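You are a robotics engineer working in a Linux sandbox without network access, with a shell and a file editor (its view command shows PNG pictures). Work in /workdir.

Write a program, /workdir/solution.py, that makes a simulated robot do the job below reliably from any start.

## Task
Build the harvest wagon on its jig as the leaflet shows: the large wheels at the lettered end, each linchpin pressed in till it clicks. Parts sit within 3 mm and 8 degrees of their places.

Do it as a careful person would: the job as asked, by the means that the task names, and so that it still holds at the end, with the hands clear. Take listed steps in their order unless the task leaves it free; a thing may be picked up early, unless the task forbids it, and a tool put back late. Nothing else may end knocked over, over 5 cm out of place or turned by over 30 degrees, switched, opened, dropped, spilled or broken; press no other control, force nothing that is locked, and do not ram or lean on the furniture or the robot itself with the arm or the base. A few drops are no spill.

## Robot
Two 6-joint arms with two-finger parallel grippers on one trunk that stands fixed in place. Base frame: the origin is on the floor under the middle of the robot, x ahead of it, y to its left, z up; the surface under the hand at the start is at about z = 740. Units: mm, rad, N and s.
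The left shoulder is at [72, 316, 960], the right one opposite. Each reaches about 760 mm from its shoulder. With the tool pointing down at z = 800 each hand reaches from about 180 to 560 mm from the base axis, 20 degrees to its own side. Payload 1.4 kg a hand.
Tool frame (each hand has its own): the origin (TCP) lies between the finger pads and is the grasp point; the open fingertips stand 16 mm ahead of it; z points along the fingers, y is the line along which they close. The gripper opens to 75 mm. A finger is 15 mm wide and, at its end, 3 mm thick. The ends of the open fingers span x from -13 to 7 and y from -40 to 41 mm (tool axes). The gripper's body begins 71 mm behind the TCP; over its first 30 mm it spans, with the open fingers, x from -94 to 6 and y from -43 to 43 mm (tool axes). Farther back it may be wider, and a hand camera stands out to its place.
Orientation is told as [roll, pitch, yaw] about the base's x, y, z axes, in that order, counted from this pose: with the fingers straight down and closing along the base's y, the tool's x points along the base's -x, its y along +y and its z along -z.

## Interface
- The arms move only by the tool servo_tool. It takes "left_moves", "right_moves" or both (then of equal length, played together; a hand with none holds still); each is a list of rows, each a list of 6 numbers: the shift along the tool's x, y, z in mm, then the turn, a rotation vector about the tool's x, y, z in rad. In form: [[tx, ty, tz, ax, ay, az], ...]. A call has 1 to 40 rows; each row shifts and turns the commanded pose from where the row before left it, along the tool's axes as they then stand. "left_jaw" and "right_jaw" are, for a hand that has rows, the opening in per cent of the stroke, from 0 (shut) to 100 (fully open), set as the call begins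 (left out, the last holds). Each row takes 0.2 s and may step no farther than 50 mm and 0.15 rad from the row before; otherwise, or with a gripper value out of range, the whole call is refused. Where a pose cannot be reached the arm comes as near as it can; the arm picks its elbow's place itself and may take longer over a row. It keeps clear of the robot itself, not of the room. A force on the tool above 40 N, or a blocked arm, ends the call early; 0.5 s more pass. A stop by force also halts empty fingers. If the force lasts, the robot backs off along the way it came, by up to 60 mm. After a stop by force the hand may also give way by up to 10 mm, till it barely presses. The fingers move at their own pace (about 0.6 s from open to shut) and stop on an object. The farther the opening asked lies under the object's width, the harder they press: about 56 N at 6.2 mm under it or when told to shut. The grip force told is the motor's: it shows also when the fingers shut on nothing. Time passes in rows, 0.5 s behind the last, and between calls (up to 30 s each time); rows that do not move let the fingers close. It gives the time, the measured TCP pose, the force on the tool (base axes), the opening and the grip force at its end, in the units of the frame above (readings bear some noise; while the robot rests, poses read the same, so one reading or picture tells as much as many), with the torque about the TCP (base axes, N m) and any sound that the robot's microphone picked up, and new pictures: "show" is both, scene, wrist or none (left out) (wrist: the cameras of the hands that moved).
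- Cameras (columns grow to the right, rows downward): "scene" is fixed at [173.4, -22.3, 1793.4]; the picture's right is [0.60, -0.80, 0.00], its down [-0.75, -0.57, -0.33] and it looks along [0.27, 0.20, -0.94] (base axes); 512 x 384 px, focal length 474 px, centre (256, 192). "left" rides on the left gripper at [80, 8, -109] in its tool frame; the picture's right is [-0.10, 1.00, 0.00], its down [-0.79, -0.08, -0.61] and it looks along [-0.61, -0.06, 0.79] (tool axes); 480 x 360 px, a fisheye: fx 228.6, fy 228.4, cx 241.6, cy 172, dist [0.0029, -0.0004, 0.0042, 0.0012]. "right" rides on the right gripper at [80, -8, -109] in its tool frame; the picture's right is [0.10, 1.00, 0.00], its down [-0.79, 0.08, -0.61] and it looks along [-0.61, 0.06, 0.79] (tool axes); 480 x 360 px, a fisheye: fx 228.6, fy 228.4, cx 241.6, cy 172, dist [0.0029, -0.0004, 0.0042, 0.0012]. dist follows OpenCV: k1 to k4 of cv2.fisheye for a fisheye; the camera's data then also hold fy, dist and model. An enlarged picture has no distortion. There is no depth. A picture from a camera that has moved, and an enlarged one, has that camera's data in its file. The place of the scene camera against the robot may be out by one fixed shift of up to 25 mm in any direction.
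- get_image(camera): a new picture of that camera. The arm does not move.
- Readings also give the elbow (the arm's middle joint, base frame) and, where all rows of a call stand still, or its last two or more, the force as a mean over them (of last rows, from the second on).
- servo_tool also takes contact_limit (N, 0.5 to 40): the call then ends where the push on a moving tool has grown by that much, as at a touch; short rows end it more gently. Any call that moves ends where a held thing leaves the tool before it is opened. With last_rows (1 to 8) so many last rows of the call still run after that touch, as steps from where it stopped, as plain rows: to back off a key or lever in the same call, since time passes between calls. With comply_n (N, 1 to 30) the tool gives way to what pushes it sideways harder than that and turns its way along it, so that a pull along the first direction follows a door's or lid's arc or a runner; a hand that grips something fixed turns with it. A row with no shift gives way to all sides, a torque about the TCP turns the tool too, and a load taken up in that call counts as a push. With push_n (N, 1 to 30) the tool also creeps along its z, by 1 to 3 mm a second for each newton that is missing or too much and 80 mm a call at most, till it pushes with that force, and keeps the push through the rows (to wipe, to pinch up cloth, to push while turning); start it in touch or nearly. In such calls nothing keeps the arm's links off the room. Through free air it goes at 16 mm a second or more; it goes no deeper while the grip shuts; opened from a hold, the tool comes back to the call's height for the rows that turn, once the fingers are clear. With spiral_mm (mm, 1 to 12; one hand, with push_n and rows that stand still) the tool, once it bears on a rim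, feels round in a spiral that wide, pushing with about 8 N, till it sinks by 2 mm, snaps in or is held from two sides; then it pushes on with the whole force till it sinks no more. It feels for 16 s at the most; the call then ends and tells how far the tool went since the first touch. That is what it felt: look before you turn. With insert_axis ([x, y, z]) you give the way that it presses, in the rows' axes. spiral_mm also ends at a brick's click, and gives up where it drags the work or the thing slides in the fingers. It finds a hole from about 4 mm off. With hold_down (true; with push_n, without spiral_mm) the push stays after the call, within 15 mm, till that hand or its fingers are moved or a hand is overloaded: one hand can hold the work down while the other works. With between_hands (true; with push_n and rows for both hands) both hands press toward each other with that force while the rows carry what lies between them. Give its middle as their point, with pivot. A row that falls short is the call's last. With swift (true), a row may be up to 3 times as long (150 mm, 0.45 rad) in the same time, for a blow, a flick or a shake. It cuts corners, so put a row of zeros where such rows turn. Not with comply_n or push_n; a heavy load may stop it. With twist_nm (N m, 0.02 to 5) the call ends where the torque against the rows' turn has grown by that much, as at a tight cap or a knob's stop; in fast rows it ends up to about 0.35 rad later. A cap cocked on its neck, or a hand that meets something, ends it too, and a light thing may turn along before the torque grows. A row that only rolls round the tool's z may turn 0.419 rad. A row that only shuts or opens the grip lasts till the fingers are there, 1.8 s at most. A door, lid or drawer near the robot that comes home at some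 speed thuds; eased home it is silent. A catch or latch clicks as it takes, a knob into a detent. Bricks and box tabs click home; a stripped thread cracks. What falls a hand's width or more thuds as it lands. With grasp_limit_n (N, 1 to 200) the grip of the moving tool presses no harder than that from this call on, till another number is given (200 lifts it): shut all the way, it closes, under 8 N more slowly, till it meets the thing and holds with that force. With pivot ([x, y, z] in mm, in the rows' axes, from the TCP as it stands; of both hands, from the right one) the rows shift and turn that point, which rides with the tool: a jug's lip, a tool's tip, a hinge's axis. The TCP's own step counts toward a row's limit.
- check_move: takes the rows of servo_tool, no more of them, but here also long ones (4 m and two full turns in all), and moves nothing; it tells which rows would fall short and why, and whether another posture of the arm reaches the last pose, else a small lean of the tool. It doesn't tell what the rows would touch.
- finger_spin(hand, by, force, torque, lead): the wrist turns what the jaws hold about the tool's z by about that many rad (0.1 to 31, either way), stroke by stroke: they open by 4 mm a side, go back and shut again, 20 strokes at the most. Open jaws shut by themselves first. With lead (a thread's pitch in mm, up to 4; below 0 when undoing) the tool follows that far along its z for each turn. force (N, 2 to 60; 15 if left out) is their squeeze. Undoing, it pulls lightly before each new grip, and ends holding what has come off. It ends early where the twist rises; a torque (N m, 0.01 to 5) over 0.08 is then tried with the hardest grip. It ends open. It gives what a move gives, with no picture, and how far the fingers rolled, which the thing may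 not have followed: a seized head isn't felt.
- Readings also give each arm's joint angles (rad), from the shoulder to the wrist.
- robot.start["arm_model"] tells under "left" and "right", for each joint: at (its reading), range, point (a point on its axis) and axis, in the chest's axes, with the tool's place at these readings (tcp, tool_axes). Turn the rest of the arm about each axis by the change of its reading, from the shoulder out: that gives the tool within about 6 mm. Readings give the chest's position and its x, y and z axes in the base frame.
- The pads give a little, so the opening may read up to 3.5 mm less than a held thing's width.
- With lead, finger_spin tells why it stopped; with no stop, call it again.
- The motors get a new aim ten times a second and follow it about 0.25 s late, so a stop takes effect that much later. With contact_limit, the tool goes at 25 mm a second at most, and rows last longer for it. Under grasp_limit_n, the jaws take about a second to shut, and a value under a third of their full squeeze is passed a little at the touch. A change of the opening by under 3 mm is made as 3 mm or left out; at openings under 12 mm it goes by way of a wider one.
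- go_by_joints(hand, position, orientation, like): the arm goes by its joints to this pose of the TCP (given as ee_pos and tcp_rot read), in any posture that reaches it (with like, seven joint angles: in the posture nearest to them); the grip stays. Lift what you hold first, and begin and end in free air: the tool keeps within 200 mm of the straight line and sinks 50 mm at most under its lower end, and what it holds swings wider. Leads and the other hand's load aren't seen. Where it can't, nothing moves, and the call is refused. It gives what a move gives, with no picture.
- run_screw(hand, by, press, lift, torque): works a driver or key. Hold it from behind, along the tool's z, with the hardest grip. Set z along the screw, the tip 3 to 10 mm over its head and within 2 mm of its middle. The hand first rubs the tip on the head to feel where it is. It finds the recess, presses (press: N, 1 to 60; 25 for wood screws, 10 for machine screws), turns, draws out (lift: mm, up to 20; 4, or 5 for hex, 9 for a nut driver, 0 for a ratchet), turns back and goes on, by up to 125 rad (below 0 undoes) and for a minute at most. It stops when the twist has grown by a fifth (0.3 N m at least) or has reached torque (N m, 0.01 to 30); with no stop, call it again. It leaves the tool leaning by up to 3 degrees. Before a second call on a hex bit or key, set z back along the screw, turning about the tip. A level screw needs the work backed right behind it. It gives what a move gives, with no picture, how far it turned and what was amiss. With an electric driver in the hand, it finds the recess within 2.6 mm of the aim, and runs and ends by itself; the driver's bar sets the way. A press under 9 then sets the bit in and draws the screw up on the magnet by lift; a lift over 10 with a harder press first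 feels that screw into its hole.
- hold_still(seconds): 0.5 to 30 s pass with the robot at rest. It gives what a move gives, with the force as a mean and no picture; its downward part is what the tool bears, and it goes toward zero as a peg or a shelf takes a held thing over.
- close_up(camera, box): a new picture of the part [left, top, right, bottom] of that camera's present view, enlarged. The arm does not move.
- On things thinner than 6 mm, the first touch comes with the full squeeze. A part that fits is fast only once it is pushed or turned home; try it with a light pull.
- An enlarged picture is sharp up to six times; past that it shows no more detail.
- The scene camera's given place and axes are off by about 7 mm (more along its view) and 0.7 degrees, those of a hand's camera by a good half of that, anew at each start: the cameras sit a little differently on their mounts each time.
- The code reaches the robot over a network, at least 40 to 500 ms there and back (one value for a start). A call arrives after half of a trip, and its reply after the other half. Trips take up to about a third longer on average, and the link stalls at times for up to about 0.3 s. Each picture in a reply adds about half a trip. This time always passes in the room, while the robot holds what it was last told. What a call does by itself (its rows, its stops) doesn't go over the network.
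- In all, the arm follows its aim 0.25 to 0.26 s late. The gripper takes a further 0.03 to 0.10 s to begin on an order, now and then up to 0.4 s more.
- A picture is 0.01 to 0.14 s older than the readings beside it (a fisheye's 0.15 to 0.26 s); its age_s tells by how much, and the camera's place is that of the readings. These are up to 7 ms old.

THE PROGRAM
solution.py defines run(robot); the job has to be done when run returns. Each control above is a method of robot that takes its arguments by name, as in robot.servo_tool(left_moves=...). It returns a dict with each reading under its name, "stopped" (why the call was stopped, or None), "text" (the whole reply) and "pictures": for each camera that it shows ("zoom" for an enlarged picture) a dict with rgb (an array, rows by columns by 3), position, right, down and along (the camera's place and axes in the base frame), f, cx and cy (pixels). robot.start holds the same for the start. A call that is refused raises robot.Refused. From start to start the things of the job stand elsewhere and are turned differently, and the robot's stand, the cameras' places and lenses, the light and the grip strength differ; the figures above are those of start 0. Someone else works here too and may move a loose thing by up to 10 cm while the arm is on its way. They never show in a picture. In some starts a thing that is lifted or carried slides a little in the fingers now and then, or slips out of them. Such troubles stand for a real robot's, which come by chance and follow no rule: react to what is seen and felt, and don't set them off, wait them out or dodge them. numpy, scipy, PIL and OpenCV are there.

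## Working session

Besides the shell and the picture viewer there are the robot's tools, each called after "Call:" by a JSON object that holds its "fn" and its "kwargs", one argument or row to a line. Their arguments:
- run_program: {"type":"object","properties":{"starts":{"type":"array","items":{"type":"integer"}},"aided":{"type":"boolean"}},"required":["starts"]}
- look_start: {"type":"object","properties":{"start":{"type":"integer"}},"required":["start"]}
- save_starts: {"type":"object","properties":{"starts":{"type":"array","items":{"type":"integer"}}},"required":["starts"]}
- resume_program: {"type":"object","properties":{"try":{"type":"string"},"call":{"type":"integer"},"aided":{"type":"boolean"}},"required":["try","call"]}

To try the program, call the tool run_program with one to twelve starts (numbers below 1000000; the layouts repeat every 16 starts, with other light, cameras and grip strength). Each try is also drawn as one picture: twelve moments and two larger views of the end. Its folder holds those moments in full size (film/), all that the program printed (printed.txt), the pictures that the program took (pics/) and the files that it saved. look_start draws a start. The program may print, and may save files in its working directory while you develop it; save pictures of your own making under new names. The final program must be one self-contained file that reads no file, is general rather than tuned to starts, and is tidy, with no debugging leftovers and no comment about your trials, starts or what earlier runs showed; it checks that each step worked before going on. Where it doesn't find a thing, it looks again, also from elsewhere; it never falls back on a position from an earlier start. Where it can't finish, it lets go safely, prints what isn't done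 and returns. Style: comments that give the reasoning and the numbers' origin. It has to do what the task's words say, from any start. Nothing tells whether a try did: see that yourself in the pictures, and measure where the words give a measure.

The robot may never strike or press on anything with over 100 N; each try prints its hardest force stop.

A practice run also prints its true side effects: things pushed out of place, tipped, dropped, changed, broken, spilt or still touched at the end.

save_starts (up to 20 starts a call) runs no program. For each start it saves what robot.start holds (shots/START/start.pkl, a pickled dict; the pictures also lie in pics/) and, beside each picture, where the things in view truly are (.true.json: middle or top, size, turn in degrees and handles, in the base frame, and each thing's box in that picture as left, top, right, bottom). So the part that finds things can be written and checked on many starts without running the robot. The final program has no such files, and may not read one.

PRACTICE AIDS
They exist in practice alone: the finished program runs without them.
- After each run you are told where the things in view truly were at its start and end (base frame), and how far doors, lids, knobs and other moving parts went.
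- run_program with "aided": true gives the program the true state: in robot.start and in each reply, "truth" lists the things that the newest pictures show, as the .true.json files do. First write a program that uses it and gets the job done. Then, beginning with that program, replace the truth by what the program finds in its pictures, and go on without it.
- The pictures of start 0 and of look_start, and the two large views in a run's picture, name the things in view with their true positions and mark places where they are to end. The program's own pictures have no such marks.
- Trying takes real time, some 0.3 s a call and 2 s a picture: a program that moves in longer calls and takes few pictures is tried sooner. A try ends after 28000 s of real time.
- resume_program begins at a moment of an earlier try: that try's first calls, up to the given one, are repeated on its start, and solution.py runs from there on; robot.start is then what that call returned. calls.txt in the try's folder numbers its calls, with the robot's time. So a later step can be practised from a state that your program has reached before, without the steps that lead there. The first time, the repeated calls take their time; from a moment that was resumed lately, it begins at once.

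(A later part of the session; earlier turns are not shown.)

```bash
cd /workdir; cat src/parts.py src/hand.py
```

```text
# --------------------------------------------------------------------------------------------------- the parts
# All sizes were measured in enlarged pictures of the kit and of the gripper.

BED_TOP, AXLE_RADIUS, AXLE_END, PIN_HOLE = 68.0, 4.5, 85.7, 76.5
AXLES = {'large wheel': (-62.0, 36.0), 'small wheel': (62.0, 30.0)}  # x and z; the lettered end is at -x
BOLSTER, HUB = 44.8, 12.0                                            # half their lengths along the axle
WHEEL_HOME = 57.5                                                    # the middle of the hub's play on the axle
SOCKETS = (30.0, 37.0)
KEEL = 27.0                                                          # half the width on which it rests, loose
ON_AXLE = turn(X, -90)                                               # lays z along the wagon's y


def wagon_shape():
    """The origin is on the table under the peg; x points to the headboard."""
    solids = [box((-95, 95), (-45, 45), (54, BED_TOP), 'red'), box((87, 95), (-45, 45), (67, 108), 'red'),
              lathe([(67, 4), (81.3, 4), (82.5, 2.8)], 'wood', sides=16),
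              box((-52, 52), (-35.5, 35.5), (0, 42), 'wood', 0), box((-12, 12), (-52, 52), (0, 4)),     # jig
              box((-53, 53), (-KEEL, KEEL), (40, 54), 'wood', 0),
              box((90, 149), (-5, 5), (36, 44)), box((141, 149), (-20, 20), (36, 44)),                  # tongue
              box((-95.1, -94), (-38, 38), (55.5, 66.5))]                                               # letters
    t = np.linspace(0, 2 * np.pi, 16, endpoint=False)
    for (x, z), s in itertools.product(AXLES.values(), (1, -1)):
        solids.append(lathe([(s * 40, AXLE_RADIUS), (s * (AXLE_END - 1), AXLE_RADIUS), (s * AXLE_END, 3.5)], 'wood',
                            place=shift((x, 0, z)) @ ON_AXLE, sides=24))
        rim = np.c_[1.8 * np.cos(t), s * PIN_HOLE + 1.8 * np.sin(t), np.sqrt(4.56 ** 2 - (1.8 * np.cos(t)) ** 2)]
        solids.append(Solid(np.vstack([rim, rim * (1, 1, 0)]) + (x, 0, z), 'bore', 3))
    solids += [box((x - 7, x + 7), (-BOLSTER, BOLSTER), (z - 8, 63), 'wood', 0.5) for x, z in AXLES.values()]
    solids += [box((x - 4.3, x + 4.3), (y - 4.3, y + 4.3), (67, BED_TOP + 0.02), 'socket')
               for x, y in itertools.product(*((-v, v) for v in SOCKETS))]
    return Shape(solids)


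WAGON = wagon_shape()

# The gripper, a little larger than life. A finger is a wedge, given by sections: z, x from, x to, thickness.
WEDGE = [(16, -3.8, 7, 2.3), (4, -14, 7.3, 4.4), (-22, -37, 7.5, 11.5), (-66, -76, 8, 28)]
FINGERS = {s: Shape([Solid([(x, s * y, z) for z, x0, x1, thick in pair for x in (x0, x1) for y in (0, thick)])
                     for pair in zip(WEDGE, WEDGE[1:])]) for s in (1, -1)}
PALM = Shape([box((-94, 7), (-44, 44), (-101, -68)),
              lathe([(-175, 33), (-100, 33)], place=shift(-44 * X), sides=10),                  # motor
              box((-20, 70), (-16, 16), (-135, -105)),                                          # camera's stalk
              Solid(apply(pose(rot(-0.66 * Y), (80, 0, -109)), box((-16, 16), (-25, 25), (-30, 3)).corners))])
PALM_CORNERS = np.vstack([PALM[0].corners, PALM[3].corners])
# The last 12 mm of each finger as its own camera sees them; they tell where that camera sits.
TIPS = {s: Shape([Solid([(x, s * y, z) for x, z, thick in ((5.5, 16, 1.7), (-3.6, 16, 2), (6.5, 15, 2), (7, 3, 4.6),
                                                          (-14.8, 3, 4.2)) for y in (0, thick)], 'black'),
                  box((-16, 8), (-s, 6 * s), (-20, 3.5))] + FINGERS[s][1:]) for s in (1, -1)}
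TIP = np.array([1.5, 0, 16])   # the middle of the shut fingers' ends
PINCH = 10.0  # things are held this far ahead of the TCP, where the pads reach 6 mm beyond them on all sides


def as_balls(shape, spacings, radii):
    return np.vstack([np.insert(solid.skin(spacing), 3, radius, 1)
                      for solid, spacing, radius in zip(shape, spacings, radii)])


# Only the fingertips are steered by eye, so the parts farther back get a wider berth.
FINGER_BALLS = {s: as_balls(FINGERS[s], (3, 5, 9), (0, 0.7, 2)) for s in (1, -1)}
PALM_BALLS = as_balls(PALM, (13, 25, 20, 10), (3, 6, 4, 2))


def gripper(T, opening, fingers=FINGERS):
    return [(fingers[s], T @ shift(s * opening / 2 * Y)) for s in (1, -1)] + [(PALM, T)]


def gripper_balls(opening):
    return np.vstack([FINGER_BALLS[s] + (0, s * opening / 2, 0, 0) for s in (1, -1)] + [PALM_BALLS])


class Grasp:
    """A tool pose in a part's frame: the spot `pad` (x, z) of the pads closes on `point`, where it is `width` wide."""

    def __init__(self, point, attitude, width, cost, pad=(0, PINCH)):
        self.point, self.width, self.cost = np.array(point, float), width, cost
        self.tool = shift(point) @ attitude @ shift((-pad[0], 0, -pad[1]))
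        # The openings for coming in and for letting go; below 12 mm the fingers would first swing wider.
        self.opening, self.release = max(width + 7, 12.5), max(width + 4, 12.5)


class Kind:
    """A sort of thing: its shape, the turns that leave it alike, and the ways to hold it."""

    def __init__(self, name, solids, grasps=(), spins=1, flip=None):
        self.name, self.shape, self.round = name, Shape(solids), spins > 2
        self.balls = as_balls(solids, [max(3, self.shape.radius / 8)] * len(solids), [0] * len(solids))
        alike = [turn(Z, 360 * i / spins) for i in range(spins)]
        self.alike = np.array(alike + ([T @ flip for T in alike] if flip is not None else []))
        self.grasps = [g for g in grasps if gap(carried(g.tool, gripper_balls(g.opening)), [(self.shape, np.eye(4))]) > 1.5]

    def nose(self, T, way):
        """The point of its axis that leads when the thing goes that way from this pose."""
        ahead = np.sign(way @ T[:3, 2])
        return Z * ahead * (self.balls[:, 2] * ahead).max()


def from_above(lean, roll=0):
    """The tool's attitude when it closes along y and comes down z, leaning about y and rolled about x (degrees)."""
    return turn(X, roll) @ turn(Y, lean) @ pose(DOWN)


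def wheel_kind(name, R):
    """The axis is z. Held across its tread it can go all the way home; by its faces it can be reached from afar."""
    solids = [lathe([(-4.4, R - 0.6), (-3.8, R), (3.8, R), (4.4, R - 0.6)], 'black', sides=40),
              lathe([(-4.43, R - 1.85), (4.43, R - 1.85)], 'white', sides=40),
              lathe([(-4.46, R - 6), (4.46, R - 6)], sides=20),                                 # web and spokes
              lathe([(-HUB, 9), (HUB, 9)], 'white', sides=24)]
    grasps = [Grasp(0 * X, from_above(90 + a), 2 * R, abs(a) / 60 + (z - 10) / 10, (0, z))
              for a in range(-90, 91, 15) for z in (10, 12.5)]
    grasps += [Grasp((R - 5) * X, turn(X, 90) @ from_above(90 + a), 8.8, 1 + abs(a) / 60, (0, 11)) for a in range(-60, 61, 15)]
    return Kind(name, solids, grasps, 48, turn(X, 180))


def pin_kind():
    """The origin is under the head. The shaft serves to lend it to the other hand."""
    solids = [lathe([(0, 3.7), (1.8, 5.5), (12, 5.5), (15, 3.5)], 'black', sides=24),
              lathe([(-13, 0.6), (-11, 1.6), (0.5, 1.6)], 'steel', sides=12)]
    grasps = [Grasp(z * Z, from_above(a), width, cost + abs(a) / 150, (1.5, 13))
              for z, width, cost, leans in ((7.5, 11, 0, range(-135, 136, 15)), (11, 11, 0.2, range(-135, 136, 15)),
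                                            (-9, 3.2, 0, range(60, 301, 15))) for a in (np.array(leans) + 180) % 360 - 180]
    # End to end it can be taken from right beside something, but only to be laid down elsewhere.
    grasps += [Grasp(1 * Z, turn(X, s * 90) @ from_above(90), 28, 2, (3, 13)) for s in (1, -1)]
    return Kind('linchpin', solids, grasps, 48)


def pumpkin_kind():
    """Eight lobes, whose grooves are 8 per cent deep, and a stem."""
    profile = [(0, 15.7), (5.3, 23), (15, 26.1), (25, 26.1), (34.7, 23), (40, 15.7)]
    t = np.radians(np.linspace(-22.5, 22.5, 7))
    arc = np.c_[np.cos(t), np.sin(t), 0 * t] * (0.92 + 0.08 * np.cos(4 * t))[:, None]
    lobe = np.vstack([np.vstack([r * arc, 0 * Z]) + z * Z for z, r in profile])
    solids = [Solid(apply(turn(Z, a), lobe), 'orange') for a in range(0, 360, 45)]
    solids.append(lathe([(39.8, 4), (52, 2.8)], 'stem', sides=12))
    grasps = [Grasp((20 + abs(roll) / 10) * Z, from_above(a, roll), 52.5, abs(a) / 90 + abs(roll) / 20, (0, 8 + abs(roll) / 10))
              for a in range(-120, 121, 12) for roll in (0, -15, 15, -30, 30)]
    return Kind('pumpkin', solids, grasps, 48)


def side_kind():
    """The origin is midway between the stakes' feet; x runs along the rails."""
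    solids = [box((-77.8, 77.8), (-4.35, 4.35), z, 'white') for z in ((13.4, 25.4), (37.7, 50))]
    solids += [box((x - 4, x + 4), (-3.9, 3.9), (0, 53), 'wood') for x in (-SOCKETS[0], SOCKETS[0])]
    grasps = [Grasp((x, 0, 43.5), from_above(a), 8.7, abs(a) / 90 + abs(x) / 25)
              for x in (0, -15, 15, -45, 45) for a in range(-60, 61, 10)]
    # Lying flat, it is taken across both rails.
    grasps += [Grasp((x, 0, 31.7), turn(X, s * 90) @ from_above(a), 36.6, 1 + abs(a) / 90, (0, 13))
               for x in (0, -55, 55) for s in (1, -1) for a in (0, -30, 30)]
    return Kind('stake side', solids, grasps, 2)


LARGE, SMALL = wheel_kind('large wheel', 27.9), wheel_kind('small wheel', 21.9)
PIN, PUMPKIN, SIDE = pin_kind(), pumpkin_kind(), side_kind()
RACK = Kind('rack', [box((-100, 100), (-50, 50), (0, 16), 'wood')])
BLOCK = Kind('pin block', [box((-85, 85), (-20, 20), (0, 16), 'wood')])
BLOCK_HOLES = [shift((x, 0, 16)) for x in (-63, -21, 21, 63)]


def rack_places(mirror):
    """Where a rack holds its parts. The two racks are mirror images."""
    return {LARGE: shift((-58, -30 * mirror, 34.5)) @ ON_AXLE, SMALL: shift((52, -30 * mirror, 28.5)) @ ON_AXLE,
            SIDE: shift((0, 30 * mirror, 3))}


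# ---------------------------------------------------------------------------------------------------- the arms

STIFFNESS = np.array([80, 80, 80, 10, 10, 10.0])      # N m/rad, from the joints' lag when pressing on the table
DITHER = np.array([10, 15, 17, 15, 13, 10]) / 1000    # rad; about twice the lag that friction leaves
SIGNS = np.array(list(itertools.product((1,), *5 * [(1, -1)])))
HAND_MASS_CENTRE = np.array([-44.0, 0, -90])
# An arm's errors in rad: six joint offsets, six sags for a metre of the hand's lever, three tilts of the camera.
# The sags are those of this kind of arm, measured by its camera; the calibration refines all fifteen.
USUAL_ERRORS = np.r_[np.zeros(6), 0, 0.026, 0.005, 0.058, 0.058, 0, np.zeros(3)]
ERROR_SPREAD = np.r_[np.full(6, 0.04), 1e-4, 0.012, 0.012, 0.03, 0.03, 1e-4, np.full(3, 0.008)]
LINK_RADIUS = 42.0
KNOB = np.array([1.15 * unit(v) for v in itertools.product((-1, 0, 1), repeat=3) if any(v)])   # holds a unit ball


class Eye:
    """A camera where it stands now. Its pictures hold for as long as nothing moves."""

    def __init__(self, robot, name, camera):
        self.robot, self.name = robot, name
        self.lens = Picture(robot.start['pictures'][name], camera)

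    def sees(self, point):
        return self.lens.inside(self.lens.project(point), 10)[0]

    def wide(self):
        return Picture(self.robot.get_image(camera=self.name)['pictures'][self.name], self.lens.camera)

    def zoom(self, point, size):
        """An enlarged picture, `size` mm across at that point; beyond six times or 5 px/mm it would tell no more."""
        lens = self.lens
        width = np.clip(max(size, 96) * lens.scale(point), lens.size[0] / 6, 240)
        half = np.array([width, width if lens.fisheye else 0.75 * width]) / 2
        middle = np.clip(lens.project(point)[0], half, lens.size - half)
        reply = self.robot.close_up(camera=self.name, box=[int(v) for v in np.r_[middle - half, middle + half]])
        return Picture(reply['pictures']['zoom'], lens.camera)


class Hand:
    """One arm with its gripper and camera. `q` are the joints as read, `tool` is where the TCP truly is."""

    def __init__(self, cell, side):
        self.cell, self.robot, self.side = cell, cell.robot, side
        self.errors = USUAL_ERRORS
        self.trim = np.eye(4)            # what the last look added to that; it holds near where it was taken
        self.held = self.grip = None     # the thing in the fingers and its pose in the tool's frame
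        self.grasp = None
        self.read(self.robot.start)
        self.rest()
        self.seat = inv(forward(side, self.q)) @ Picture(self.robot.start['pictures'][side]).told

    def read(self, reply):
        def value(name):
            return reply[f'{self.side}_{name}']

        R = Rotation.from_euler('xyz', value('tcp_rot')).as_matrix() @ DOWN
        self.q = backward(self.side, pose(R, value('ee_pos')))
        self.opening, self.force = value('opening'), np.array(value('ft_force'))

    def rest(self):
        """At the start and after a stop the robot's commanded pose is the measured one."""
        self.aim, self.lead, self.command = self.q, np.zeros(6), forward(self.side, self.q)

    # ---- where it is

    def levers(self, q):
        points, axes, T = chain(self.side, q)
        return (np.cross(apply(T, HAND_MASS_CENTRE) - points, -Z) * axes).sum(1) / 1000

    def bend(self, q):
        """By how much the true joint angles differ from the readings q."""
        return self.errors[:6] + self.errors[6:12] * self.levers(q)

    def tool_at(self, q):
        return self.trim @ self.cell.base @ forward(self.side, q + self.bend(q))

    @property
    def tool(self):
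        return self.tool_at(self.q)

    @property
    def mount(self):
        """The camera's pose on the tool. It is tilted about the fingertips, which so keep their place in its view."""
        return motion(np.r_[0, 0, 0, self.errors[12:]], PINCH * Z) @ self.seat

    def joints_for(self, T):
        """The readings at which the tool truly has this pose. For a stack of poses the sag is taken as it is now."""
        q = backward(self.side, inv(self.trim @ self.cell.base) @ T)
        return q - self.bend(q - self.errors[:6] if q.ndim == 1 else self.q)

    def jacobian(self, q, centre):
        """The twist about `centre` for a radian of each joint."""
        points, axes, _ = chain(self.side, q)
        return np.c_[np.cross(axes, centre - points), axes].T

    def links(self, q):
        """The ends of the upper arm, of the forearm and of the roll motor, which sticks out ahead of the wrist."""
        points, axes, _ = chain(self.side, q + self.bend(self.q))
        motor = points[4] - 70 * axes[4] * SENSE[self.side][4]
        return apply(self.cell.base, [points[1:3], points[2:4], [points[4], motor]])

    def balls(self, q, opening):
        """The gripper and the links beyond the elbow, as the planner tests them against the room."""
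        centres = np.vstack([np.linspace(*ends, n) for ends, n in zip(self.links(q)[1:], (8, 3))])
        return np.vstack([carried(self.tool_at(q), gripper_balls(opening)), np.insert(centres, 3, LINK_RADIUS, 1)])

    def bodies(self, q=None, fingers=FINGERS):
        q = self.q if q is None else q
        links = Shape([Solid((ends[:, None] + LINK_RADIUS * KNOB).reshape(-1, 3)) for ends in self.links(q)])
        return gripper(self.tool_at(q), self.opening, fingers) + [(links, np.eye(4))]

    def eye(self):
        return Eye(self.robot, self.side, self.tool @ self.mount)

    def view_fingertips(self):
        return Eye(self.robot, self.side, self.seat).zoom(PINCH * Z, 110)

    def place_camera(self, pictures):
        """Corrects the camera's place on the hand by pictures of the open fingertips. Tells whether they were seen."""
        fit = Fit(pictures, gripper(np.eye(4), self.opening, TIPS)[:2], [], PINCH * Z, (6, 6, 6, 0.003, 0.003, 0.003),
                  search=8, rounds=(8, 5, 3, 2))
        if fit.agreement > 0.6:
            self.seat = inv(fit.motion) @ self.seat
        return fit.agreement > 0.6

    def correct(self, by):
        """Takes in that the hand truly lies this motion away from where it was believed to be."""
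        self.trim = by @ self.trim
        self.carry()

    def carry(self):
        if self.held:
            self.held.pose = self.tool @ self.grip

    def hold(self, thing, grasp, tool):
        """Closing centres the thing and squares it to the pads, so it lies much as planned."""
        self.held, self.grasp, self.grip = thing, grasp, inv(tool)
        self.point = apply(tool @ inv(grasp.tool), grasp.point)
        self.nominal = tool  #D
        self.carry()

    # ---- how it moves

    def rows(self, aims):
        """The joints' aims as rows of servo_tool, whose limits are 50 mm and 0.15 rad a row."""
        rows = []
        for q in np.clip(aims, LOWEST + 0.01, HIGHEST - 0.01):
            for T in between(self.command, forward(self.side, q), 49, 0.149):
                # The robot takes rows to 0.1 mm; rounding them here keeps count of its commanded pose.
                step = inv(self.command) @ T
                by, about = step[:3, 3].round(1), rotvec(step[:3, :3]).round(4)
                rows.append([*by.tolist(), *about.tolist()])
                self.command = self.command @ pose(rot(about), by)
        self.aim = aims[-1]
        return rows

    def play(self, aims, opening=None):
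        jaw = {} if opening is None else {f'{self.side}_jaw': float(np.clip(opening / 0.75, 0, 100))}
        self.cell.play({self: aims}, **jaw)

    def jaws(self, opening):
        """Three still rows give the fingers their 0.6 s."""
        self.play([self.aim] * 3, opening)

    def follow(self, joints, opening=None):
        """Goes through these readings in turn, at about 200 mm/s."""
        aims = [self.aim]
        for q in joints:
            start, goal = aims[-1], q + self.lead
            way = length(forward(self.side, goal)[:3, 3] - forward(self.side, start)[:3, 3])
            aims += list(np.linspace(start, goal, int(max(way / 35, np.abs(goal - start).max() / 0.11)) + 2)[1:])
            aims.append(goal)   # a still row, so that the corner isn't cut
        self.play(aims[1:], opening)

    def line(self, poses, step):
        """The aims for straight ways through these poses, `step` mm a row."""
        way = [self.tool]
        for T in poses:
            way += between(way[-1], T, step, step / 100)
        joints = [self.joints_for(T) for T in way[1:]]
        if room(np.array(joints)).min() < -0.05:
            raise Trouble(f'the {self.side} arm cannot reach that far')
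        return [q + self.lead for q in joints]

    def glide(self, *poses, step=10, opening=None):
        self.play(self.line(poses, step), opening)

    def dither(self):
        """A swing of every joint, with the signs that move the fingertips least."""
        J = self.jacobian(self.q, apply(forward(self.side, self.q), PINCH * Z))[:3]
        return min(DITHER * SIGNS, key=lambda swing_: length(J @ swing_))

    def shake(self, before=(), size=1.0):
        """Friction lets the joints stick up to 10 mrad short; a fading shake leaves each in the middle of that band."""
        aim, dither, n = before[-1] if len(before) else self.aim, size * self.dither(), 2 * int(8 * size)
        self.play(list(before) + [aim + dither * (1 - i / n) * (-1) ** i for i in range(n + 1)])

    def settle(self, T, within=1.3, size=1.0):
        """Goes there as exactly as the readings allow; a third of what is still missing is added to the aim's lead."""
        aims, goal = self.line([T], 10), self.joints_for(T)
        for _ in range(2):
            self.shake(aims, size)
            self.lead = np.clip(self.lead + 0.35 * (goal - self.q), -0.04, 0.04)
            say('      settle', apply(self.tool, PINCH * Z) - apply(T, PINCH * Z), 'lead', (self.lead * 1e3).round(1))  #D
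            if length(apply(self.tool, PINCH * Z) - apply(T, PINCH * Z)) < within:
                break
            aims = [goal + self.lead]

    def creep(self, poses, step):
        """Goes through these poses, `step` mm a row, shaking lightly all the way so that chamfers can guide the part."""
        aims, dither = self.line(poses, step), 0.5 * self.dither()
        self.shake([q + dither * (-1) ** i for i, q in enumerate(aims[:-1])] + aims[-1:], 0.5)

    def relax(self):
        """Takes all push off: the aim returns to where the joints are."""
        self.shake(list(np.linspace(self.aim, self.q + self.lead, 4)[1:]), 0.4)

    def push(self, q, force):
        """By how much each joint's aim has to lead for the fingertips to exert this force vector.

        Shifting the aim straight along the force instead would twist the soft wrist and push sideways as well.
        """
        return force @ self.jacobian(q, apply(forward(self.side, q), TIP))[:3] / 1000 / STIFFNESS

    def stroke(self, end, force):
        """Aims that lead on to the readings `end`, rise to this force beyond them, dwell and come back."""
        peak, dither = end + self.lead + self.push(end, force), 0.5 * self.dither()
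        rise = [q + dither * (-1) ** i for i, q in enumerate(np.linspace(self.aim, peak, 13)[1:])]
        return rise + [peak] * 2 + list(np.linspace(peak, end + self.lead, 9)[1:])
```

```bash
cd /workdir; cat src/cell.py
```

```text
# ---------------------------------------------------------------------------------------- what is on the table

NEEDED = {RACK: 2, BLOCK: 1, LARGE: 2, SMALL: 2, SIDE: 2, PUMPKIN: 1, PIN: 4}
RESTING = np.array([8, 8, 1.5, 0.02, 0.02, 0.15])   # how far a thing that rests on something may be off its guess
CABINET = Shape([box((-100, 160), (-600, 600), (0, 960))])   # what the arms stand on


class Thing:
    def __init__(self, kind, T):
        self.kind, self.pose, self.mounted = kind, T, False

    @property
    def body(self):
        return self.kind.shape, self.pose

    @property
    def centre(self):
        return apply(self.pose, self.kind.shape.centre)


class TopView:
    """A picture laid flat on the plane `height` above the table and sorted by colour, against the table's green."""
    CELL = 2.5
    GRID = np.stack(np.meshgrid(np.arange(160, 1000, CELL), np.arange(-650, 750, CELL), indexing='ij'), -1)

    def __init__(self, picture, height):
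        points = np.insert(self.GRID, 2, TABLE + height, 2)
        pixels = picture.project(points.reshape(-1, 3)).reshape(self.GRID.shape)
        seen = picture.inside(pixels)
        F = features(picture.sample(pixels))
        green = seen & (F[..., 2] / 0.9 - F[..., 1] / 1.8 > 0.1) & (F[..., 1] < 0.05)
        light, warm, yellow = np.moveaxis(F - (np.median(F[green], 0) if green.any() else features(RGB[0])), -1, 0)
        # The bounds lie between the materials' values in features().
        self.table = seen & (np.abs(warm) < 0.13) & (light > -0.3)
        self.red = seen & (warm > 1.1) & (yellow < 0.1)
        self.orange = seen & (warm > 0.9) & (yellow > 0.3)
        self.wood = seen & (warm > 0.25) & (warm < 1.0) & (yellow > -0.03) & (light > -0.2)
        self.white = seen & (warm > 0.1) & (warm < 0.5) & (yellow < 0) & (light > 0.05)
        # Black things are told from shadows by being darker than all round them, within a wheel's width.
        around = cv2.morphologyEx(light, cv2.MORPH_CLOSE, np.ones((9, 9), np.uint8))
        self.black = seen & (around - light > 0.16) & (light < -0.12) & (warm < 0.8)

    def blobs(self, mask, least, most):
        """The points of each patch of that area (mm²), the largest first."""
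        _, labels, stats, _ = cv2.connectedComponentsWithStats(mask.astype(np.uint8))
        area = stats[:, cv2.CC_STAT_AREA] * self.CELL ** 2
        return [self.GRID[labels == i] for i in np.argsort(-area) if i and least < area[i] < most]

    def slabs(self, mask, size, most):
        """Poses on the table of the oblongs of this size that the mask fills best and the table borders."""
        image = mask.astype(np.float32) - self.table
        k = np.arange(-48, 49) * self.CELL
        offsets = np.stack(np.meshgrid(k, k, indexing='ij'), -1)
        scores, yaws = [], np.arange(0, 180, 6)
        for yaw in yaws:
            outside = (np.abs(offsets @ turn(Z, yaw)[:2, :2]) - np.array(size) / 2).max(-1)
            inner, border = outside < 0, (outside > 2) & (outside < 12)
            scores.append(cv2.filter2D(image, -1, (inner / inner.sum() - border / border.sum()).astype(np.float32)))
        best, score, found = np.argmax(scores, 0), np.max(scores, 0), []
        while len(found) < most and score.max() > 0.8:   # of a possible 2
            i = np.unravel_index(score.argmax(), score.shape)
            found.append(shift((*self.GRID[i], TABLE)) @ turn(Z, yaws[best[i]]))
            score[np.linalg.norm(self.GRID - self.GRID[i], axis=-1) < 70] = 0
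        return found


class Cell:
    """The wagon, the things round it and the two hands, in a world frame that the wagon fixes."""

    def __init__(self, robot):
        self.robot, self.things, self.sightings = robot, [], []
        self.base = np.eye(4)   # the robot's base frame in the world
        self.wagon, self.leaflet, self.clicks = None, [], 0
        self.hands = [Hand(self, 'left'), Hand(self, 'right')]

    def read(self, reply):
        self.clicks += 'heard: snap' in reply['text']
        for hand in self.hands:
            hand.read(reply)
            hand.carry()

    def play(self, ways, **options):
        """Moves one hand or both through their joints' aims. A stop or a shortfall is Trouble."""
        rows = {hand.side: hand.rows(aims) for hand, aims in ways.items()}
        for batch in np.array_split(range(n := max(map(len, rows.values()))), (n + 39) // 40):
            moves = {f'{side}_moves': [own[i] if i < len(own) else [0] * 6 for i in batch] for side, own in rows.items()}
            reply = self.robot.servo_tool(**moves, **options)
            self.read(reply)
            if reply['stopped'] or 'out of reach' in reply['text']:
                for hand in ways:
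                    hand.rest()
                raise Trouble(reply['stopped'] or 'a pose was out of reach')

    def other(self, hand):
        return self.hands[hand is self.hands[0]]

    def all_of(self, kind):
        return [thing for thing in self.things if thing.kind is kind]

    def missing(self):
        return [kind for kind, number in NEEDED.items() if len(self.all_of(kind)) < number]

    def bodies(self, *without):
        return ([thing.body for thing in self.things if thing not in without]
                + [(WAGON, self.wagon)] * (self.wagon is not None and WAGON not in without))

    def scenery(self, *without):
        """All that may hide an edge or lie behind it."""
        return self.bodies(*without) + [body for hand in self.hands if hand not in without for body in hand.bodies()] + self.leaflet

    def surroundings(self):
        """What the arms keep away from, besides the job's own things.

        The table ends about 370 mm left of the wagon and a wall follows. To the right of the job's things lies
        other work: it is low near the robot, and a leaflet stands farther back. Fingertips may brush the table.
        """
        y = self.wagon[1, 3]
        right = min([y - 330] + [thing.centre[1] - 60 for thing in self.things]) - 90
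        room_ = Shape([box((0, 1500), (-1500, 1500), (0, TABLE - 2)), box((-500, 1500), (y + 480, 1500), (0, 2000)),
                       box((180, 1500), (-1500, right), (0, TABLE + 90)), box((560, 1500), (-1500, right), (0, 1100))])
        return [(room_, np.eye(4)), (CABINET, self.base)] + self.leaflet

    # ---- calibration

    def sight_wagon(self, pictures, spread, search):
        """Fits the wagon to pictures of one camera and corrects that camera's pose in them. None if it isn't seen."""
        centre = apply(self.wagon, 50 * Z)
        fit = Fit(pictures, [(WAGON, self.wagon)], self.scenery(WAGON), centre, spread, search=search,
                  rounds=(8, 6, 4, 3, 1.5) if search > 10 else (4, 2.5, 1.5))
        if fit.agreement < 0.55 or fit.count < 50:
            return None
        for picture in pictures:
            picture.camera = inv(fit.motion) @ picture.camera
        return fit

    def calibrate(self):
        """Least squares for the base's pose and the arms' errors, from all the camera poses that the wagon gave."""
        centre = apply(self.wagon, 50 * Z)
        usual = np.r_[np.zeros(6), USUAL_ERRORS, USUAL_ERRORS]
        spread = np.r_[30, 30, 8, 0.004, 0.008, 0.06, ERROR_SPREAD, ERROR_SPREAD]
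        # Backlash and bending that the model lacks leave about 0.8 mm and 0.2 degrees.
        slack = np.diag([0.8 ** 2] * 3 + [0.0035 ** 2] * 3)
        for _ in range(3):
            x = np.concatenate([twist_of(self.base, centre)] + [hand.errors for hand in self.hands])
            normal, pull = np.diag(spread ** -2), (usual - x) / spread ** 2
            for hand, q, camera, covariance in self.sightings:
                T, arm = hand.tool_at(q), hand.jacobian(q + hand.bend(q), apply(inv(self.base), centre))
                tilt = np.c_[np.cross(T[:3, :3].T, centre - apply(T, PINCH * Z)), T[:3, :3].T].T
                own = np.c_[arm, arm * hand.levers(q), tilt]
                J = np.hstack([np.eye(6)] + [own * (hand is other) for other in self.hands])
                weighted = J.T @ np.linalg.inv(covariance + slack)
                normal += weighted @ J
                pull += weighted @ twist_of(camera @ inv(T @ hand.mount), centre)
            x += np.linalg.solve(normal, pull)
            self.base = motion(x[:6], centre)
            for hand, errors in zip(self.hands, np.split(x[6:], 2)):
                hand.errors = errors

    # ---- finding things

    def find_wagon(self, picture):
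        view = TopView(picture, BED_TOP)
        best = None
        for slab, yaw in itertools.product(view.slabs(view.red, (190, 90), 2), (0, 180)):
            T = slab @ turn(Z, yaw)
            fit = Fit([picture], [(WAGON, T)], self.scenery(), T[:3, 3], (20, 20, 20, 0.04, 0.04, 0.1), search=20)
            if fit.agreement > 0.5 and fit.count > (best[0] if best else 50):
                best = fit.count, fit.motion @ T
        if best:
            T = best[1]
            self.wagon = shift((*T[:2, 3], TABLE)) @ turn(Z, np.degrees(np.arctan2(T[1, 0], T[0, 0])))

    def best_of(self, kind, guesses, pictures, search, without=()):
        """The guess that fits best after fitting, with its fit; None if no guess is borne out."""
        others, picture, ranked = self.scenery(*without), pictures[-1], []
        for T in guesses:
            scale = picture.scale(T[:3, 3])
            line = Outline(picture, (kind.shape, T), others, np.clip(kind.shape.radius * scale / 10, 1.5, 6))
            if len(line.points) > 8:
                ranked.append((line.best_shift(max(search * scale, 2))[1] if len(guesses) > 3 else 1, len(ranked), T))
        best = None
        for _, _, T in sorted(ranked, reverse=True)[:3]:
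            spread = RESTING * (1, 1, 1, 1, 1, 2 if len(guesses) > 3 else 1)
            fit = Fit(pictures, [(kind.shape, T)], others, apply(T, kind.shape.centre), spread, search=search,
                      rounds=(6, 4, 3, 1.5))
            if fit.agreement > 0.55 and fit.count >= 15 and (not best or fit.agreement > best[1].agreement):
                best = fit.motion @ T, fit
        return best

    def adopt(self, kind, guesses, pictures, search):
        """Adds a thing of this kind if one is missing and the pictures show one near a guess."""
        found = kind in self.missing() and self.best_of(kind, guesses, pictures, search)
        if found:
            thing = Thing(kind, found[0])
            apart = [length(thing.centre - known.centre) for known in self.all_of(kind)]
            if self.near_job(thing.centre) and min(apart, default=np.inf) > 9 + 0.5 * kind.shape.radius:
                self.things.append(thing)
                return thing

    def survey(self, eye, wide):
        """Seeks whatever is missing. Colours suggest the places; a model's fit to an enlargement decides."""
        origin = wide.camera[:3, 3]
        if {RACK, BLOCK} & set(self.missing()):
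            view = TopView(wide, 16)
            for kind, size in ((RACK, (200, 100)), (BLOCK, (170, 40))):
                for T in view.slabs(view.wood | view.white if kind is RACK else view.wood, size, NEEDED[kind] + 2):
                    self.adopt(kind, [T], [wide], 10)
        for rack in self.all_of(RACK):
            self.fill_rack(rack, eye)
        if PUMPKIN in self.missing():
            view = TopView(wide, 21)
            for blob in view.blobs(view.orange, 1000, 6000):
                T = shift((*blob.mean(0), TABLE))
                self.adopt(PUMPKIN, [T @ turn(Z, a) for a in (0, 15, 30)], [eye.zoom(T[:3, 3] + 25 * Z, 130)], 10)
        if PIN in self.missing():
            view = TopView(wide, 6)
            for blob in view.blobs(view.black, 50, 600):
                at = np.r_[blob.mean(0), TABLE + 5.5]
                behind = cast(self.scenery(*self.all_of(BLOCK)), origin, unit(at - origin)[None])[1][0]
                if PIN in self.missing() and behind == MATERIAL['table'] and self.near_job(at):
                    guesses = [shift(at) @ turn(Z, yaw) @ turn(Y, -90) @ shift(-7.5 * Z) for yaw in range(0, 360, 30)]
                    guesses += [T for block in self.all_of(BLOCK) for T in block.pose @ BLOCK_HOLES
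                                if length(np.cross(apply(T, 7.5 * Z) - origin, unit(at - origin))) < 12]
                    self.adopt(PIN, guesses, [eye.zoom(at, 60)], 6)

    def near_job(self, point):
        """The kit is laid out round the wagon; dark spots elsewhere belong to the floor, the robot or other work."""
        x, y, _ = point - self.wagon[:3, 3]
        return -250 < x < 300 and -480 < y < 380

    def fill_rack(self, rack, eye):
        """Looks for wheels and a stake side in a rack, whichever way round it stands."""
        if {LARGE, SMALL, SIDE} & set(self.missing()) and eye.sees(rack.centre):
            inside = [thing.kind for thing in self.things if length(thing.centre - rack.centre) < 90]
            absent = [kind for kind in (SIDE, LARGE, SMALL) if kind not in inside and kind in self.missing()]
            pictures = [eye.zoom(rack.centre + 20 * Z, 270)] if absent else []
            for kind in absent:
                self.adopt(kind, [rack.pose @ turn(Z, yaw) @ rack_places(mirror)[kind]
                                  for yaw in (0, 180) for mirror in (1, -1)], pictures, 3)

    def find_leaflet(self, picture):
        """The white patch beyond the wagon's tongue. It leans back by about 30 degrees, so a prism on that patch,
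        leaning by 20, holds it."""
        view = TopView(picture, 0)
        x, y = np.moveaxis(view.GRID - self.wagon[:2, 3], -1, 0)
        for blob in view.blobs(view.white & (x > 155) & (x < 420) & (np.abs(y) < 330), 5000, np.inf)[:1]:
            corners = blob[ConvexHull(blob).vertices]
            prism = Solid([(x + 0.35 * z, y, TABLE + z) for x, y in corners for z in (0, 300)])
            self.leaflet = [(Shape([prism]), np.eye(4))]
```

```bash
cd /workdir; cat src/plan.py
```

```text
# ---------------------------------------------------------------------------------------------------- planning

MARGIN = 18.0     # kept on long ways, where the arm trails and is known to a few millimetres only
STAND_OFF = 45.0  # a hand comes in and backs out by this much along its fingers
LIFT = 40.0
PASSES = 2        # the most handovers for one part
FIRMEST = 31.0    # N: push fits take up to 25 and the joints' friction some more; the robot stops at 40
GAZE = unit((-0.29, 0, 0.96))   # from the camera, in the tool's axes: near the picture's middle, clear of the fingers


def strain(hand, T):
    """How awkward each of a stack of tool poses is for the arm; infinite where it can't take them."""
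    spare, lowest = room(hand.joints_for(T)), (T[..., 2, :3] @ PALM_CORNERS.T).min(-1) + T[..., 2, 3]
    return np.where((spare > 0.06) & (lowest > TABLE), 0.1 / np.maximum(spare, 0.06) + 1.5 * (1 + T[..., 2, 2]), np.inf)


def strain_pressing(hand, poses):
    """The same for pressing down from these poses: the aims have to lead far, and yet stay within their ranges."""
    cost = strain(hand, poses)
    for i in cheapest(cost, None):
        q = hand.joints_for(poses[i])
        lead = hand.push(q, -FIRMEST * Z)
        cost[i] += 4 * length(lead) if room(q + lead) > 0.02 else np.inf
    return cost


def in_sight(camera, points, bodies, beyond):
    """The share of the points that the camera sees past the bodies, with so many mm free behind them."""
    rays = points - camera[:3, 3]
    distance = np.linalg.norm(rays, axis=1)
    return np.mean(cast(bodies, camera[:3, 3], rays / distance[:, None], -1e4)[0] > distance + beyond)


def cheapest(cost, most):
    """The indices of the finite costs, in rising order."""
    order = np.argsort(cost, axis=None)[:most]
    return [np.unravel_index(i, cost.shape) for i in order if np.isfinite(cost.flat[i])]


def attitudes(most_lean):
    """Tool orientations all round, the fingers leaning up to that many degrees from straight down."""
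    leans = [rot(np.radians((a, b, 0))) for a, b in itertools.product(range(-90, 91, 15), repeat=2)
             if np.hypot(a, b) <= most_lean]
    return np.array([pose(R @ rot(Z * np.radians(yaw)) @ DOWN) for R in leans for yaw in range(0, 360, 20)])


def parking(hand):
    """A tool pose out to the hand's own side, away from the other's work."""
    y = hand.cell.wagon[1, 3]
    return pose(DOWN, (250, np.clip(y + 370, 300, 520) if hand.side == 'left' else min(y - 420, -300), 1010))


def backed(T):
    return T @ shift(-STAND_OFF * Z)


def lifted(T):
    return shift(LIFT * Z) @ T


def aside(hand, T):
    return shift(np.sign(SHOULDER[hand.side][1]) * 90 * Y) @ T


class Space:
    """What one hand has to keep clear of. The other arm is taken as it stands, or with the tool pose given."""

    def __init__(self, hand, other_at=None, without=None, berth=0.0):
        cell, other = hand.cell, hand.cell.other(hand)
        self.hand, self.berth = hand, berth
        self.bodies = cell.bodies(hand.held, without) + cell.surroundings()
        self.other = other.bodies(None if other_at is None else other.joints_for(other_at))

    def clearance(self, q, opening, loaded=False):
        balls = self.hand.balls(q, opening)
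        if loaded and self.hand.held:
            balls = np.vstack([balls, carried(self.hand.tool_at(q) @ self.hand.grip, self.hand.held.kind.balls)])
        return min(gap(balls, self.bodies), gap(balls, self.other) - self.berth)

    def allows(self, poses, opening, margin=2.0):
        """Whether the hand can go straight through these poses. The first is the tightest and is tried first."""
        way = poses[:1]
        for T in poses[1:]:
            way += between(way[-1], T, 14, 0.2)
        joints = (self.hand.joints_for(T) for T in way)
        return all(room(q) > 0.02 and self.clearance(q, opening) > margin for q in joints)

    def route(self, goal, opening):
        """Joint readings that lead to `goal` by straight ways in joint space, round all that is in the way.

        Of a net of likely waypoints the shortest way is tried, and its first blocked leg is struck out.
        """
        hand = self.hand
        ends = [hand.q, goal]
        tips = [hand.tool_at(q) for q in ends]
        tight = [self.clearance(q, opening, True) for q in ends]

        def free(q):
            # An end may lie nearer to something than the margin; from there the way has to draw off.
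            at = hand.tool_at(q)[:3, 3]
            need = min([MARGIN] + [c - 2 + length(at - T[:3, 3]) / 8 for c, T in zip(tight, tips)])
            return room(q) > -0.05 and self.clearance(q, opening, True) >= need

        @functools.cache
        def passable(i, j):
            a, b = nodes[i], nodes[j]
            return all(map(free, np.linspace(a, b, int(np.abs(b - a) @ (500, 500, 450, 250, 180, 100) / 25) + 3)))

        nodes = ends
        if passable(0, 1):
            return [goal]
        random = np.random.default_rng(0)
        vias = [hand.joints_for(shift(way) @ T) for T in tips for way in
                (50 * Z, 110 * Z, 170 * Z, -60 * T[:3, 2], 100 * Z - 70 * X, *random.normal((0, 0, 40), 50, (12, 3)))]
        vias += [hand.joints_for(aside(hand, T)) for T in tips]
        vias += [ends[0] + (goal - ends[0]) * random.random() + random.normal((0, -0.3, 0, 0, 0, 0), 0.35)
                 for _ in range(50)]
        nodes = ends + [q for q in vias if room(q) > 0 and free(q)]
        far = cdist(*2 * [np.array(nodes) * (1, 1, 1, 0.5, 0.5, 0.3)]) + 0.15
        for _ in range(600):
            onward = dijkstra(far, indices=1, return_predecessors=True)[1]
            if onward[0] < 0:
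                break
            way = [0]
            while way[-1] != 1:
                way.append(onward[way[-1]])
            legs = sorted((min(leg), max(leg)) for leg in zip(way, way[1:]))
            blocked = next((leg for leg in legs if not passable(*leg)), None)
            if not blocked:
                return [nodes[i] for i in way[1:]]
            far[blocked] = far[blocked[::-1]] = np.inf
        raise Trouble(f'the {hand.side} arm finds no free way')


def viewpoints(hand, target, distances, margin):
    """Tool poses from which the hand's camera looks at `target`, the easiest first."""
    space = Space(hand)
    poses = np.concatenate([shift(target) @ attitudes(45) @ shift(-hand.mount[:3, 3] - d * GAZE) for d in distances])
    cost = strain(hand, poses)
    return (poses[i] for i in cheapest(cost, 600) if space.allows([poses[i]], 75, margin))


class Place:
    """Where a part is to end: it goes in along `way` and is `depth` mm in when it is home.

    A push down outside the keel would tip the wagon off its jig. So for such a place the other hand
    bears on one of the spots `counter`, which lie about over the keel's far edge.
    """

    def __init__(self, wagon, name, kind, T, way, depth, counter=()):
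        self.name, self.kind, self.pose, self.way, self.depth = name, kind, wagon @ T, wagon[:3, :3] @ way, depth
        self.counter, self.thing = [apply(wagon, spot) for spot in counter], None

    def short_of(self, T, mm):
        return shift(-mm * self.way) @ T

    def across(self, v):
        return v - (v @ self.way) * self.way

    def miss(self, thing, home):
        """How far the thing's leading end is off the way in (a vector), and how far short of home it is."""
        nose = thing.kind.nose(home, self.way)
        v = apply(thing.pose, nose) - apply(home, nose)
        say('   miss', self.across(v), 'short', round(-v @ self.way, 2), 'tilt', np.degrees(rotvec((thing.pose @ inv(home))[:3, :3])))  #D
        return self.across(v), -v @ self.way

    def lane(self, T):
        """From the tool's pose at home back to the mouth, to where the hand arrives."""
        mouth = self.short_of(T, self.depth + 5)
        return [T, mouth, shift(25 * Z) @ mouth]


class Plan:
    """The ways to bring a part to its place: straight from where it lies, or passed from hand to hand.

    A lying pin has to be turned upright, and one arm may reach a part while only the other reaches its place.
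    """

    def __init__(self, cell, thing, place):
        self.cell, self.thing, self.place, self.kind, self.grasps = cell, thing, place, place.kind, place.kind.grasps
        self.tools = self.kind.alike[:, None] @ np.array([grasp.tool for grasp in self.grasps])
        self.spaces = {hand: Space(hand, parking(cell.other(hand)), thing) for hand in cell.hands}
        self.own, self.rehearsed = np.array([grasp.cost for grasp in self.grasps]), {}
        # For each hand that may do the placing: the other's pose meanwhile, what that costs, and the room that it leaves.
        self.at_place = {hand: self.steadying(hand) if place.counter else (None, 0, self.spaces[hand]) for hand in cell.hands}
        # Two hands can hold a part at once if they take it far enough apart, or round a wide part.
        points, widths = (np.array([getattr(grasp, key) for grasp in self.grasps]) for key in ('point', 'width'))
        apart = np.where((cdist(points, points) > 15) | (widths > 30) | (widths > 30)[:, None], 0, np.inf)
        # onward[n]: for each hand and grasp, the least cost of all that follows with n handovers to come.
        self.onward = [{hand: self.own + [self.placing(hand, grasp.tool, grasp.release, 2.5)[0] for grasp in self.grasps]
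                        for hand in cell.hands}]
        for _ in range(PASSES):
            self.onward.append({hand: self.own + (apart + self.onward[-1][cell.other(hand)]).min(1) for hand in cell.hands})

    # ---- at the place

    def steadying(self, placer):
        """Finds a pose for the other hand with its shut fingertips on the wagon, its camera on the place and its bulk
        away from it."""
        holder, place = self.cell.other(placer), self.place
        tools = place.pose @ self.tools[::3, [grasp.width > 10 for grasp in self.grasps]]
        free = (tools[i] for i in cheapest(strain_pressing(placer, tools), None)
                if self.spaces[placer].allows(place.lane(tools[i]), 15, 2.5))
        heads = list(itertools.islice(free, 100))[::8]   # a sample of the placer's better poses
        poses = np.concatenate([shift(spot) @ attitudes(75) @ shift(-TIP) for spot in place.counter])
        apart = [np.linalg.norm((apply(poses, s.centre) - place.pose[:3, 3])[:, :2], axis=1) for s in PALM]
        pin = apply(place.short_of(place.pose, place.depth + 6), self.kind.balls[:, :3])
        cost = strain_pressing(holder, poses) + np.maximum(170 - np.min(apart, 0), 0) / 70
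        for i in cheapest(cost, 600 if heads else 0):
            T, camera = poses[i], poses[i] @ holder.mount
            if (unit(pin[0] - camera[:3, 3]) @ camera[:3, 2] > 0.7 and in_sight(camera, pin, gripper(T, 0), 0) > 0.9
                    and self.spaces[holder].allows([shift(12 * Z) @ T, lifted(T)], 0, 5)):
                space = Space(placer, T, self.thing, berth=10)
                if sum(space.allows([P, backed(P)], 15, 2.5) for P in heads) > len(heads) / 4:
                    return T, cost[i], space

    def placing(self, hand, tool, opening, margin):
        """The cost and the tool's pose at home, for a tool that has this pose in the part's frame."""
        if self.at_place[hand]:
            poses, (holding, extra, space) = self.place.pose @ self.kind.alike @ tool, self.at_place[hand]
            cost = extra + np.maximum((strain if holding is None else strain_pressing)(hand, poses),
                                      strain(hand, self.place.short_of(poses, self.place.depth)))
            for i in cheapest(cost, None):
                if all(space.allows(way, opening, margin) for way in ([poses[i], backed(poses[i])], self.place.lane(poses[i]))):
                    return cost[i], poses[i]
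        return np.inf, None

    # ---- on the table

    def picking(self, passes, at):
        """How to take the thing from the pose `at`, so that so many handovers bring it home (None: take it anyhow).

        Gives the cost, the hand, the grasp, the tool's pose in the thing's frame and the opening; or None.
        """
        hands, poses = self.cell.hands, at @ self.tools
        widths = np.array([grasp.width for grasp in self.grasps])
        digs = apply(poses, TIP)[..., 2] - np.abs(poses[..., 2, 1]) * (widths / 2 + 4) < TABLE
        cost = np.array([strain(hand, poses) + np.where(digs, np.inf, 0)
                         + (self.own if passes is None else self.onward[passes][hand]) for hand in hands])
        for h, i, g in cheapest(cost, 1500):
            T, hand, grasp, space = poses[i, g], hands[h], self.grasps[g], self.spaces[hands[h]]
            opening = next((o for o in (grasp.opening, grasp.width + 4)
                            if all(space.allows([T, P], o, 1.5) for P in (backed(T), lifted(T)))), None)
            if (opening and in_sight(T @ shift(-15 * Z) @ hand.mount, apply(at, self.near(i, grasp)), space.bodies, -1) > 0.5
                    and (passes is None or self.leads_home(hand, g, passes))):
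                return cost[h, i, g], hand, grasp, self.tools[i, g], opening

    def near(self, i, grasp):
        """The points of the thing that a camera has to see for this grasp."""
        points = apply(self.kind.alike[i], self.kind.balls[:, :3])
        return points[np.linalg.norm(self.kind.balls[:, :3] - grasp.point, axis=1) < grasp.width / 2 + 7]

    def resting(self, hand):
        """A tool pose that lays the held thing on a free spot, best one from which a way leads home."""
        space, balls = self.spaces[hand], self.kind.balls
        # The table's front edge is about 235 mm before the wagon's middle.
        spots = [apply(self.cell.wagon, (x, y, 0)) for x in range(-195, 120, 25) for y in range(-330, 300, 25)]
        spots = [spot for spot in spots if gap(np.r_[spot + 30 * Z, self.kind.shape.radius][None], self.cell.bodies(self.thing)) > 12]
        turns = np.concatenate([attitudes(60), [turn(Z, yaw) @ pose(hand.tool[:3, :3]) for yaw in range(0, 360, 20)]])
        centre = apply(turns @ hand.grip, self.kind.shape.centre)
        height = centre[:, 2] - (balls[:, :3] @ (turns @ hand.grip)[:, 2, :3].T + (turns @ hand.grip)[:, 2, 3]).min(0)
        turns[:, :3, 3] = np.outer(height + 0.5, Z) - centre
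        poses = np.array([shift(spot) @ turns for spot in spots])
        cost = strain(hand, poses) + height + np.abs(poses[..., 1, 3]) / 200   # flat, and between the two arms
        free = (poses[i] for i in cheapest(cost, 4000) if space.allows([poses[i], backed(poses[i])], hand.grasp.release, 1.5))
        free = list(itertools.islice(free, 200))[::20]
        if not free:
            raise Trouble(f'there is no free spot for the {self.kind.name}')
        return next((T for T in free if any(self.picking(n, T @ hand.grip) for n in range(PASSES + 1))), free[0])

    # ---- from hand to hand

    def leads_home(self, hand, g, passes):
        if passes and (hand, g, passes) not in self.rehearsed:
            self.rehearsed[hand, g, passes] = self.meeting(hand, self.grasps[g], inv(self.grasps[g].tool), passes)
        return not passes or self.rehearsed[hand, g, passes] is not None

    def meeting(self, giver, grasp, grip, passes):
        """The giver's pose, and the taker's grasp and pose in the thing's frame, for the first of so many handovers."""
        taker = self.cell.other(giver)
        spins = np.arange(0, len(self.tools), 2 if self.kind.round else 1)
        useful = np.isfinite(self.onward[passes - 1][taker])
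        giving = gripper(np.eye(4), grasp.release)

        def fits(i, g):
            """The fingers pass each other, coming and going, and the taker sees its aim with no black finger behind."""
            T, balls = grip @ self.tools[i, g], gripper_balls(self.grasps[g].opening)
            points = apply(grip, self.near(i, self.grasps[g]))
            return (all(in_sight(T @ shift(-mm * Z) @ taker.mount, points, giving, 300) > 0.45 for mm in (8, STAND_OFF))
                    and all(gap(carried(M, balls), giving) > 3 for mm in (0, 10, 25, STAND_OFF)
                            for M in (T @ shift(-mm * Z), shift(mm * Z) @ T)))

        pairs = [(i, g) for g in np.nonzero(useful)[0] for i in spins if fits(i, g)]
        if not pairs:
            return None
        i, g = np.transpose(pairs)
        relative, x = grip @ self.tools[i, g], self.cell.wagon[0, 3]
        for spot in ((max(x - 130, 370), 0, 880), (max(x - 130, 370), 0, 940), (max(x - 60, 420), 0, 980)):
            poses = shift(spot) @ attitudes(75) @ shift(-PINCH * Z)
            poses = poses[np.isfinite(strain(giver, poses))]
            cost = strain(giver, poses)[:, None] + strain(taker, poses[:, None] @ relative) + self.onward[passes - 1][taker][g]
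            for n, in cheapest(cost.min(0), 60):
                for k, in cheapest(cost[:, n], 12):
                    if self.can_meet(giver, poses[k], grasp.release, grip, poses[k] @ relative[n], self.grasps[g[n]].opening):
                        if self.leads_home(taker, g[n], passes - 1):
                            return poses[k], self.grasps[g[n]], self.tools[i[n], g[n]]
                        break

    def can_meet(self, giver, G, release, grip, T, opening):
        taker = self.cell.other(giver)
        # The robot guards its hands against each other by its readings, so they have to be apart there as well.
        as_read = [forward(hand.side, hand.joints_for(P)) for hand, P in ((giver, G), (taker, T))]
        balls, giving = gripper_balls(opening), gripper(as_read[0], release)
        if any(gap(carried(M, balls), giving) < 3 for mm in (0, 10, 25)
               for M in (as_read[1] @ shift(-mm * Z), shift(mm * as_read[0][:3, 2]) @ as_read[1])):
            return False
        for hand, P, other, width in ((taker, T, G, opening), (giver, G, T, release)):
            # Neither hand may be caught behind the other: each can back out and then draw off to its own side.
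            space = Space(hand, other, self.thing)
            if not (space.allows([backed(P), aside(hand, backed(P))], width, 0.7 * MARGIN) and space.allows([P, backed(P)], width)):
                return False
        space = self.spaces[giver]
        return min(space.clearance(giver.joints_for(G), release), gap(carried(G @ grip, self.kind.balls), space.bodies)) > MARGIN
```

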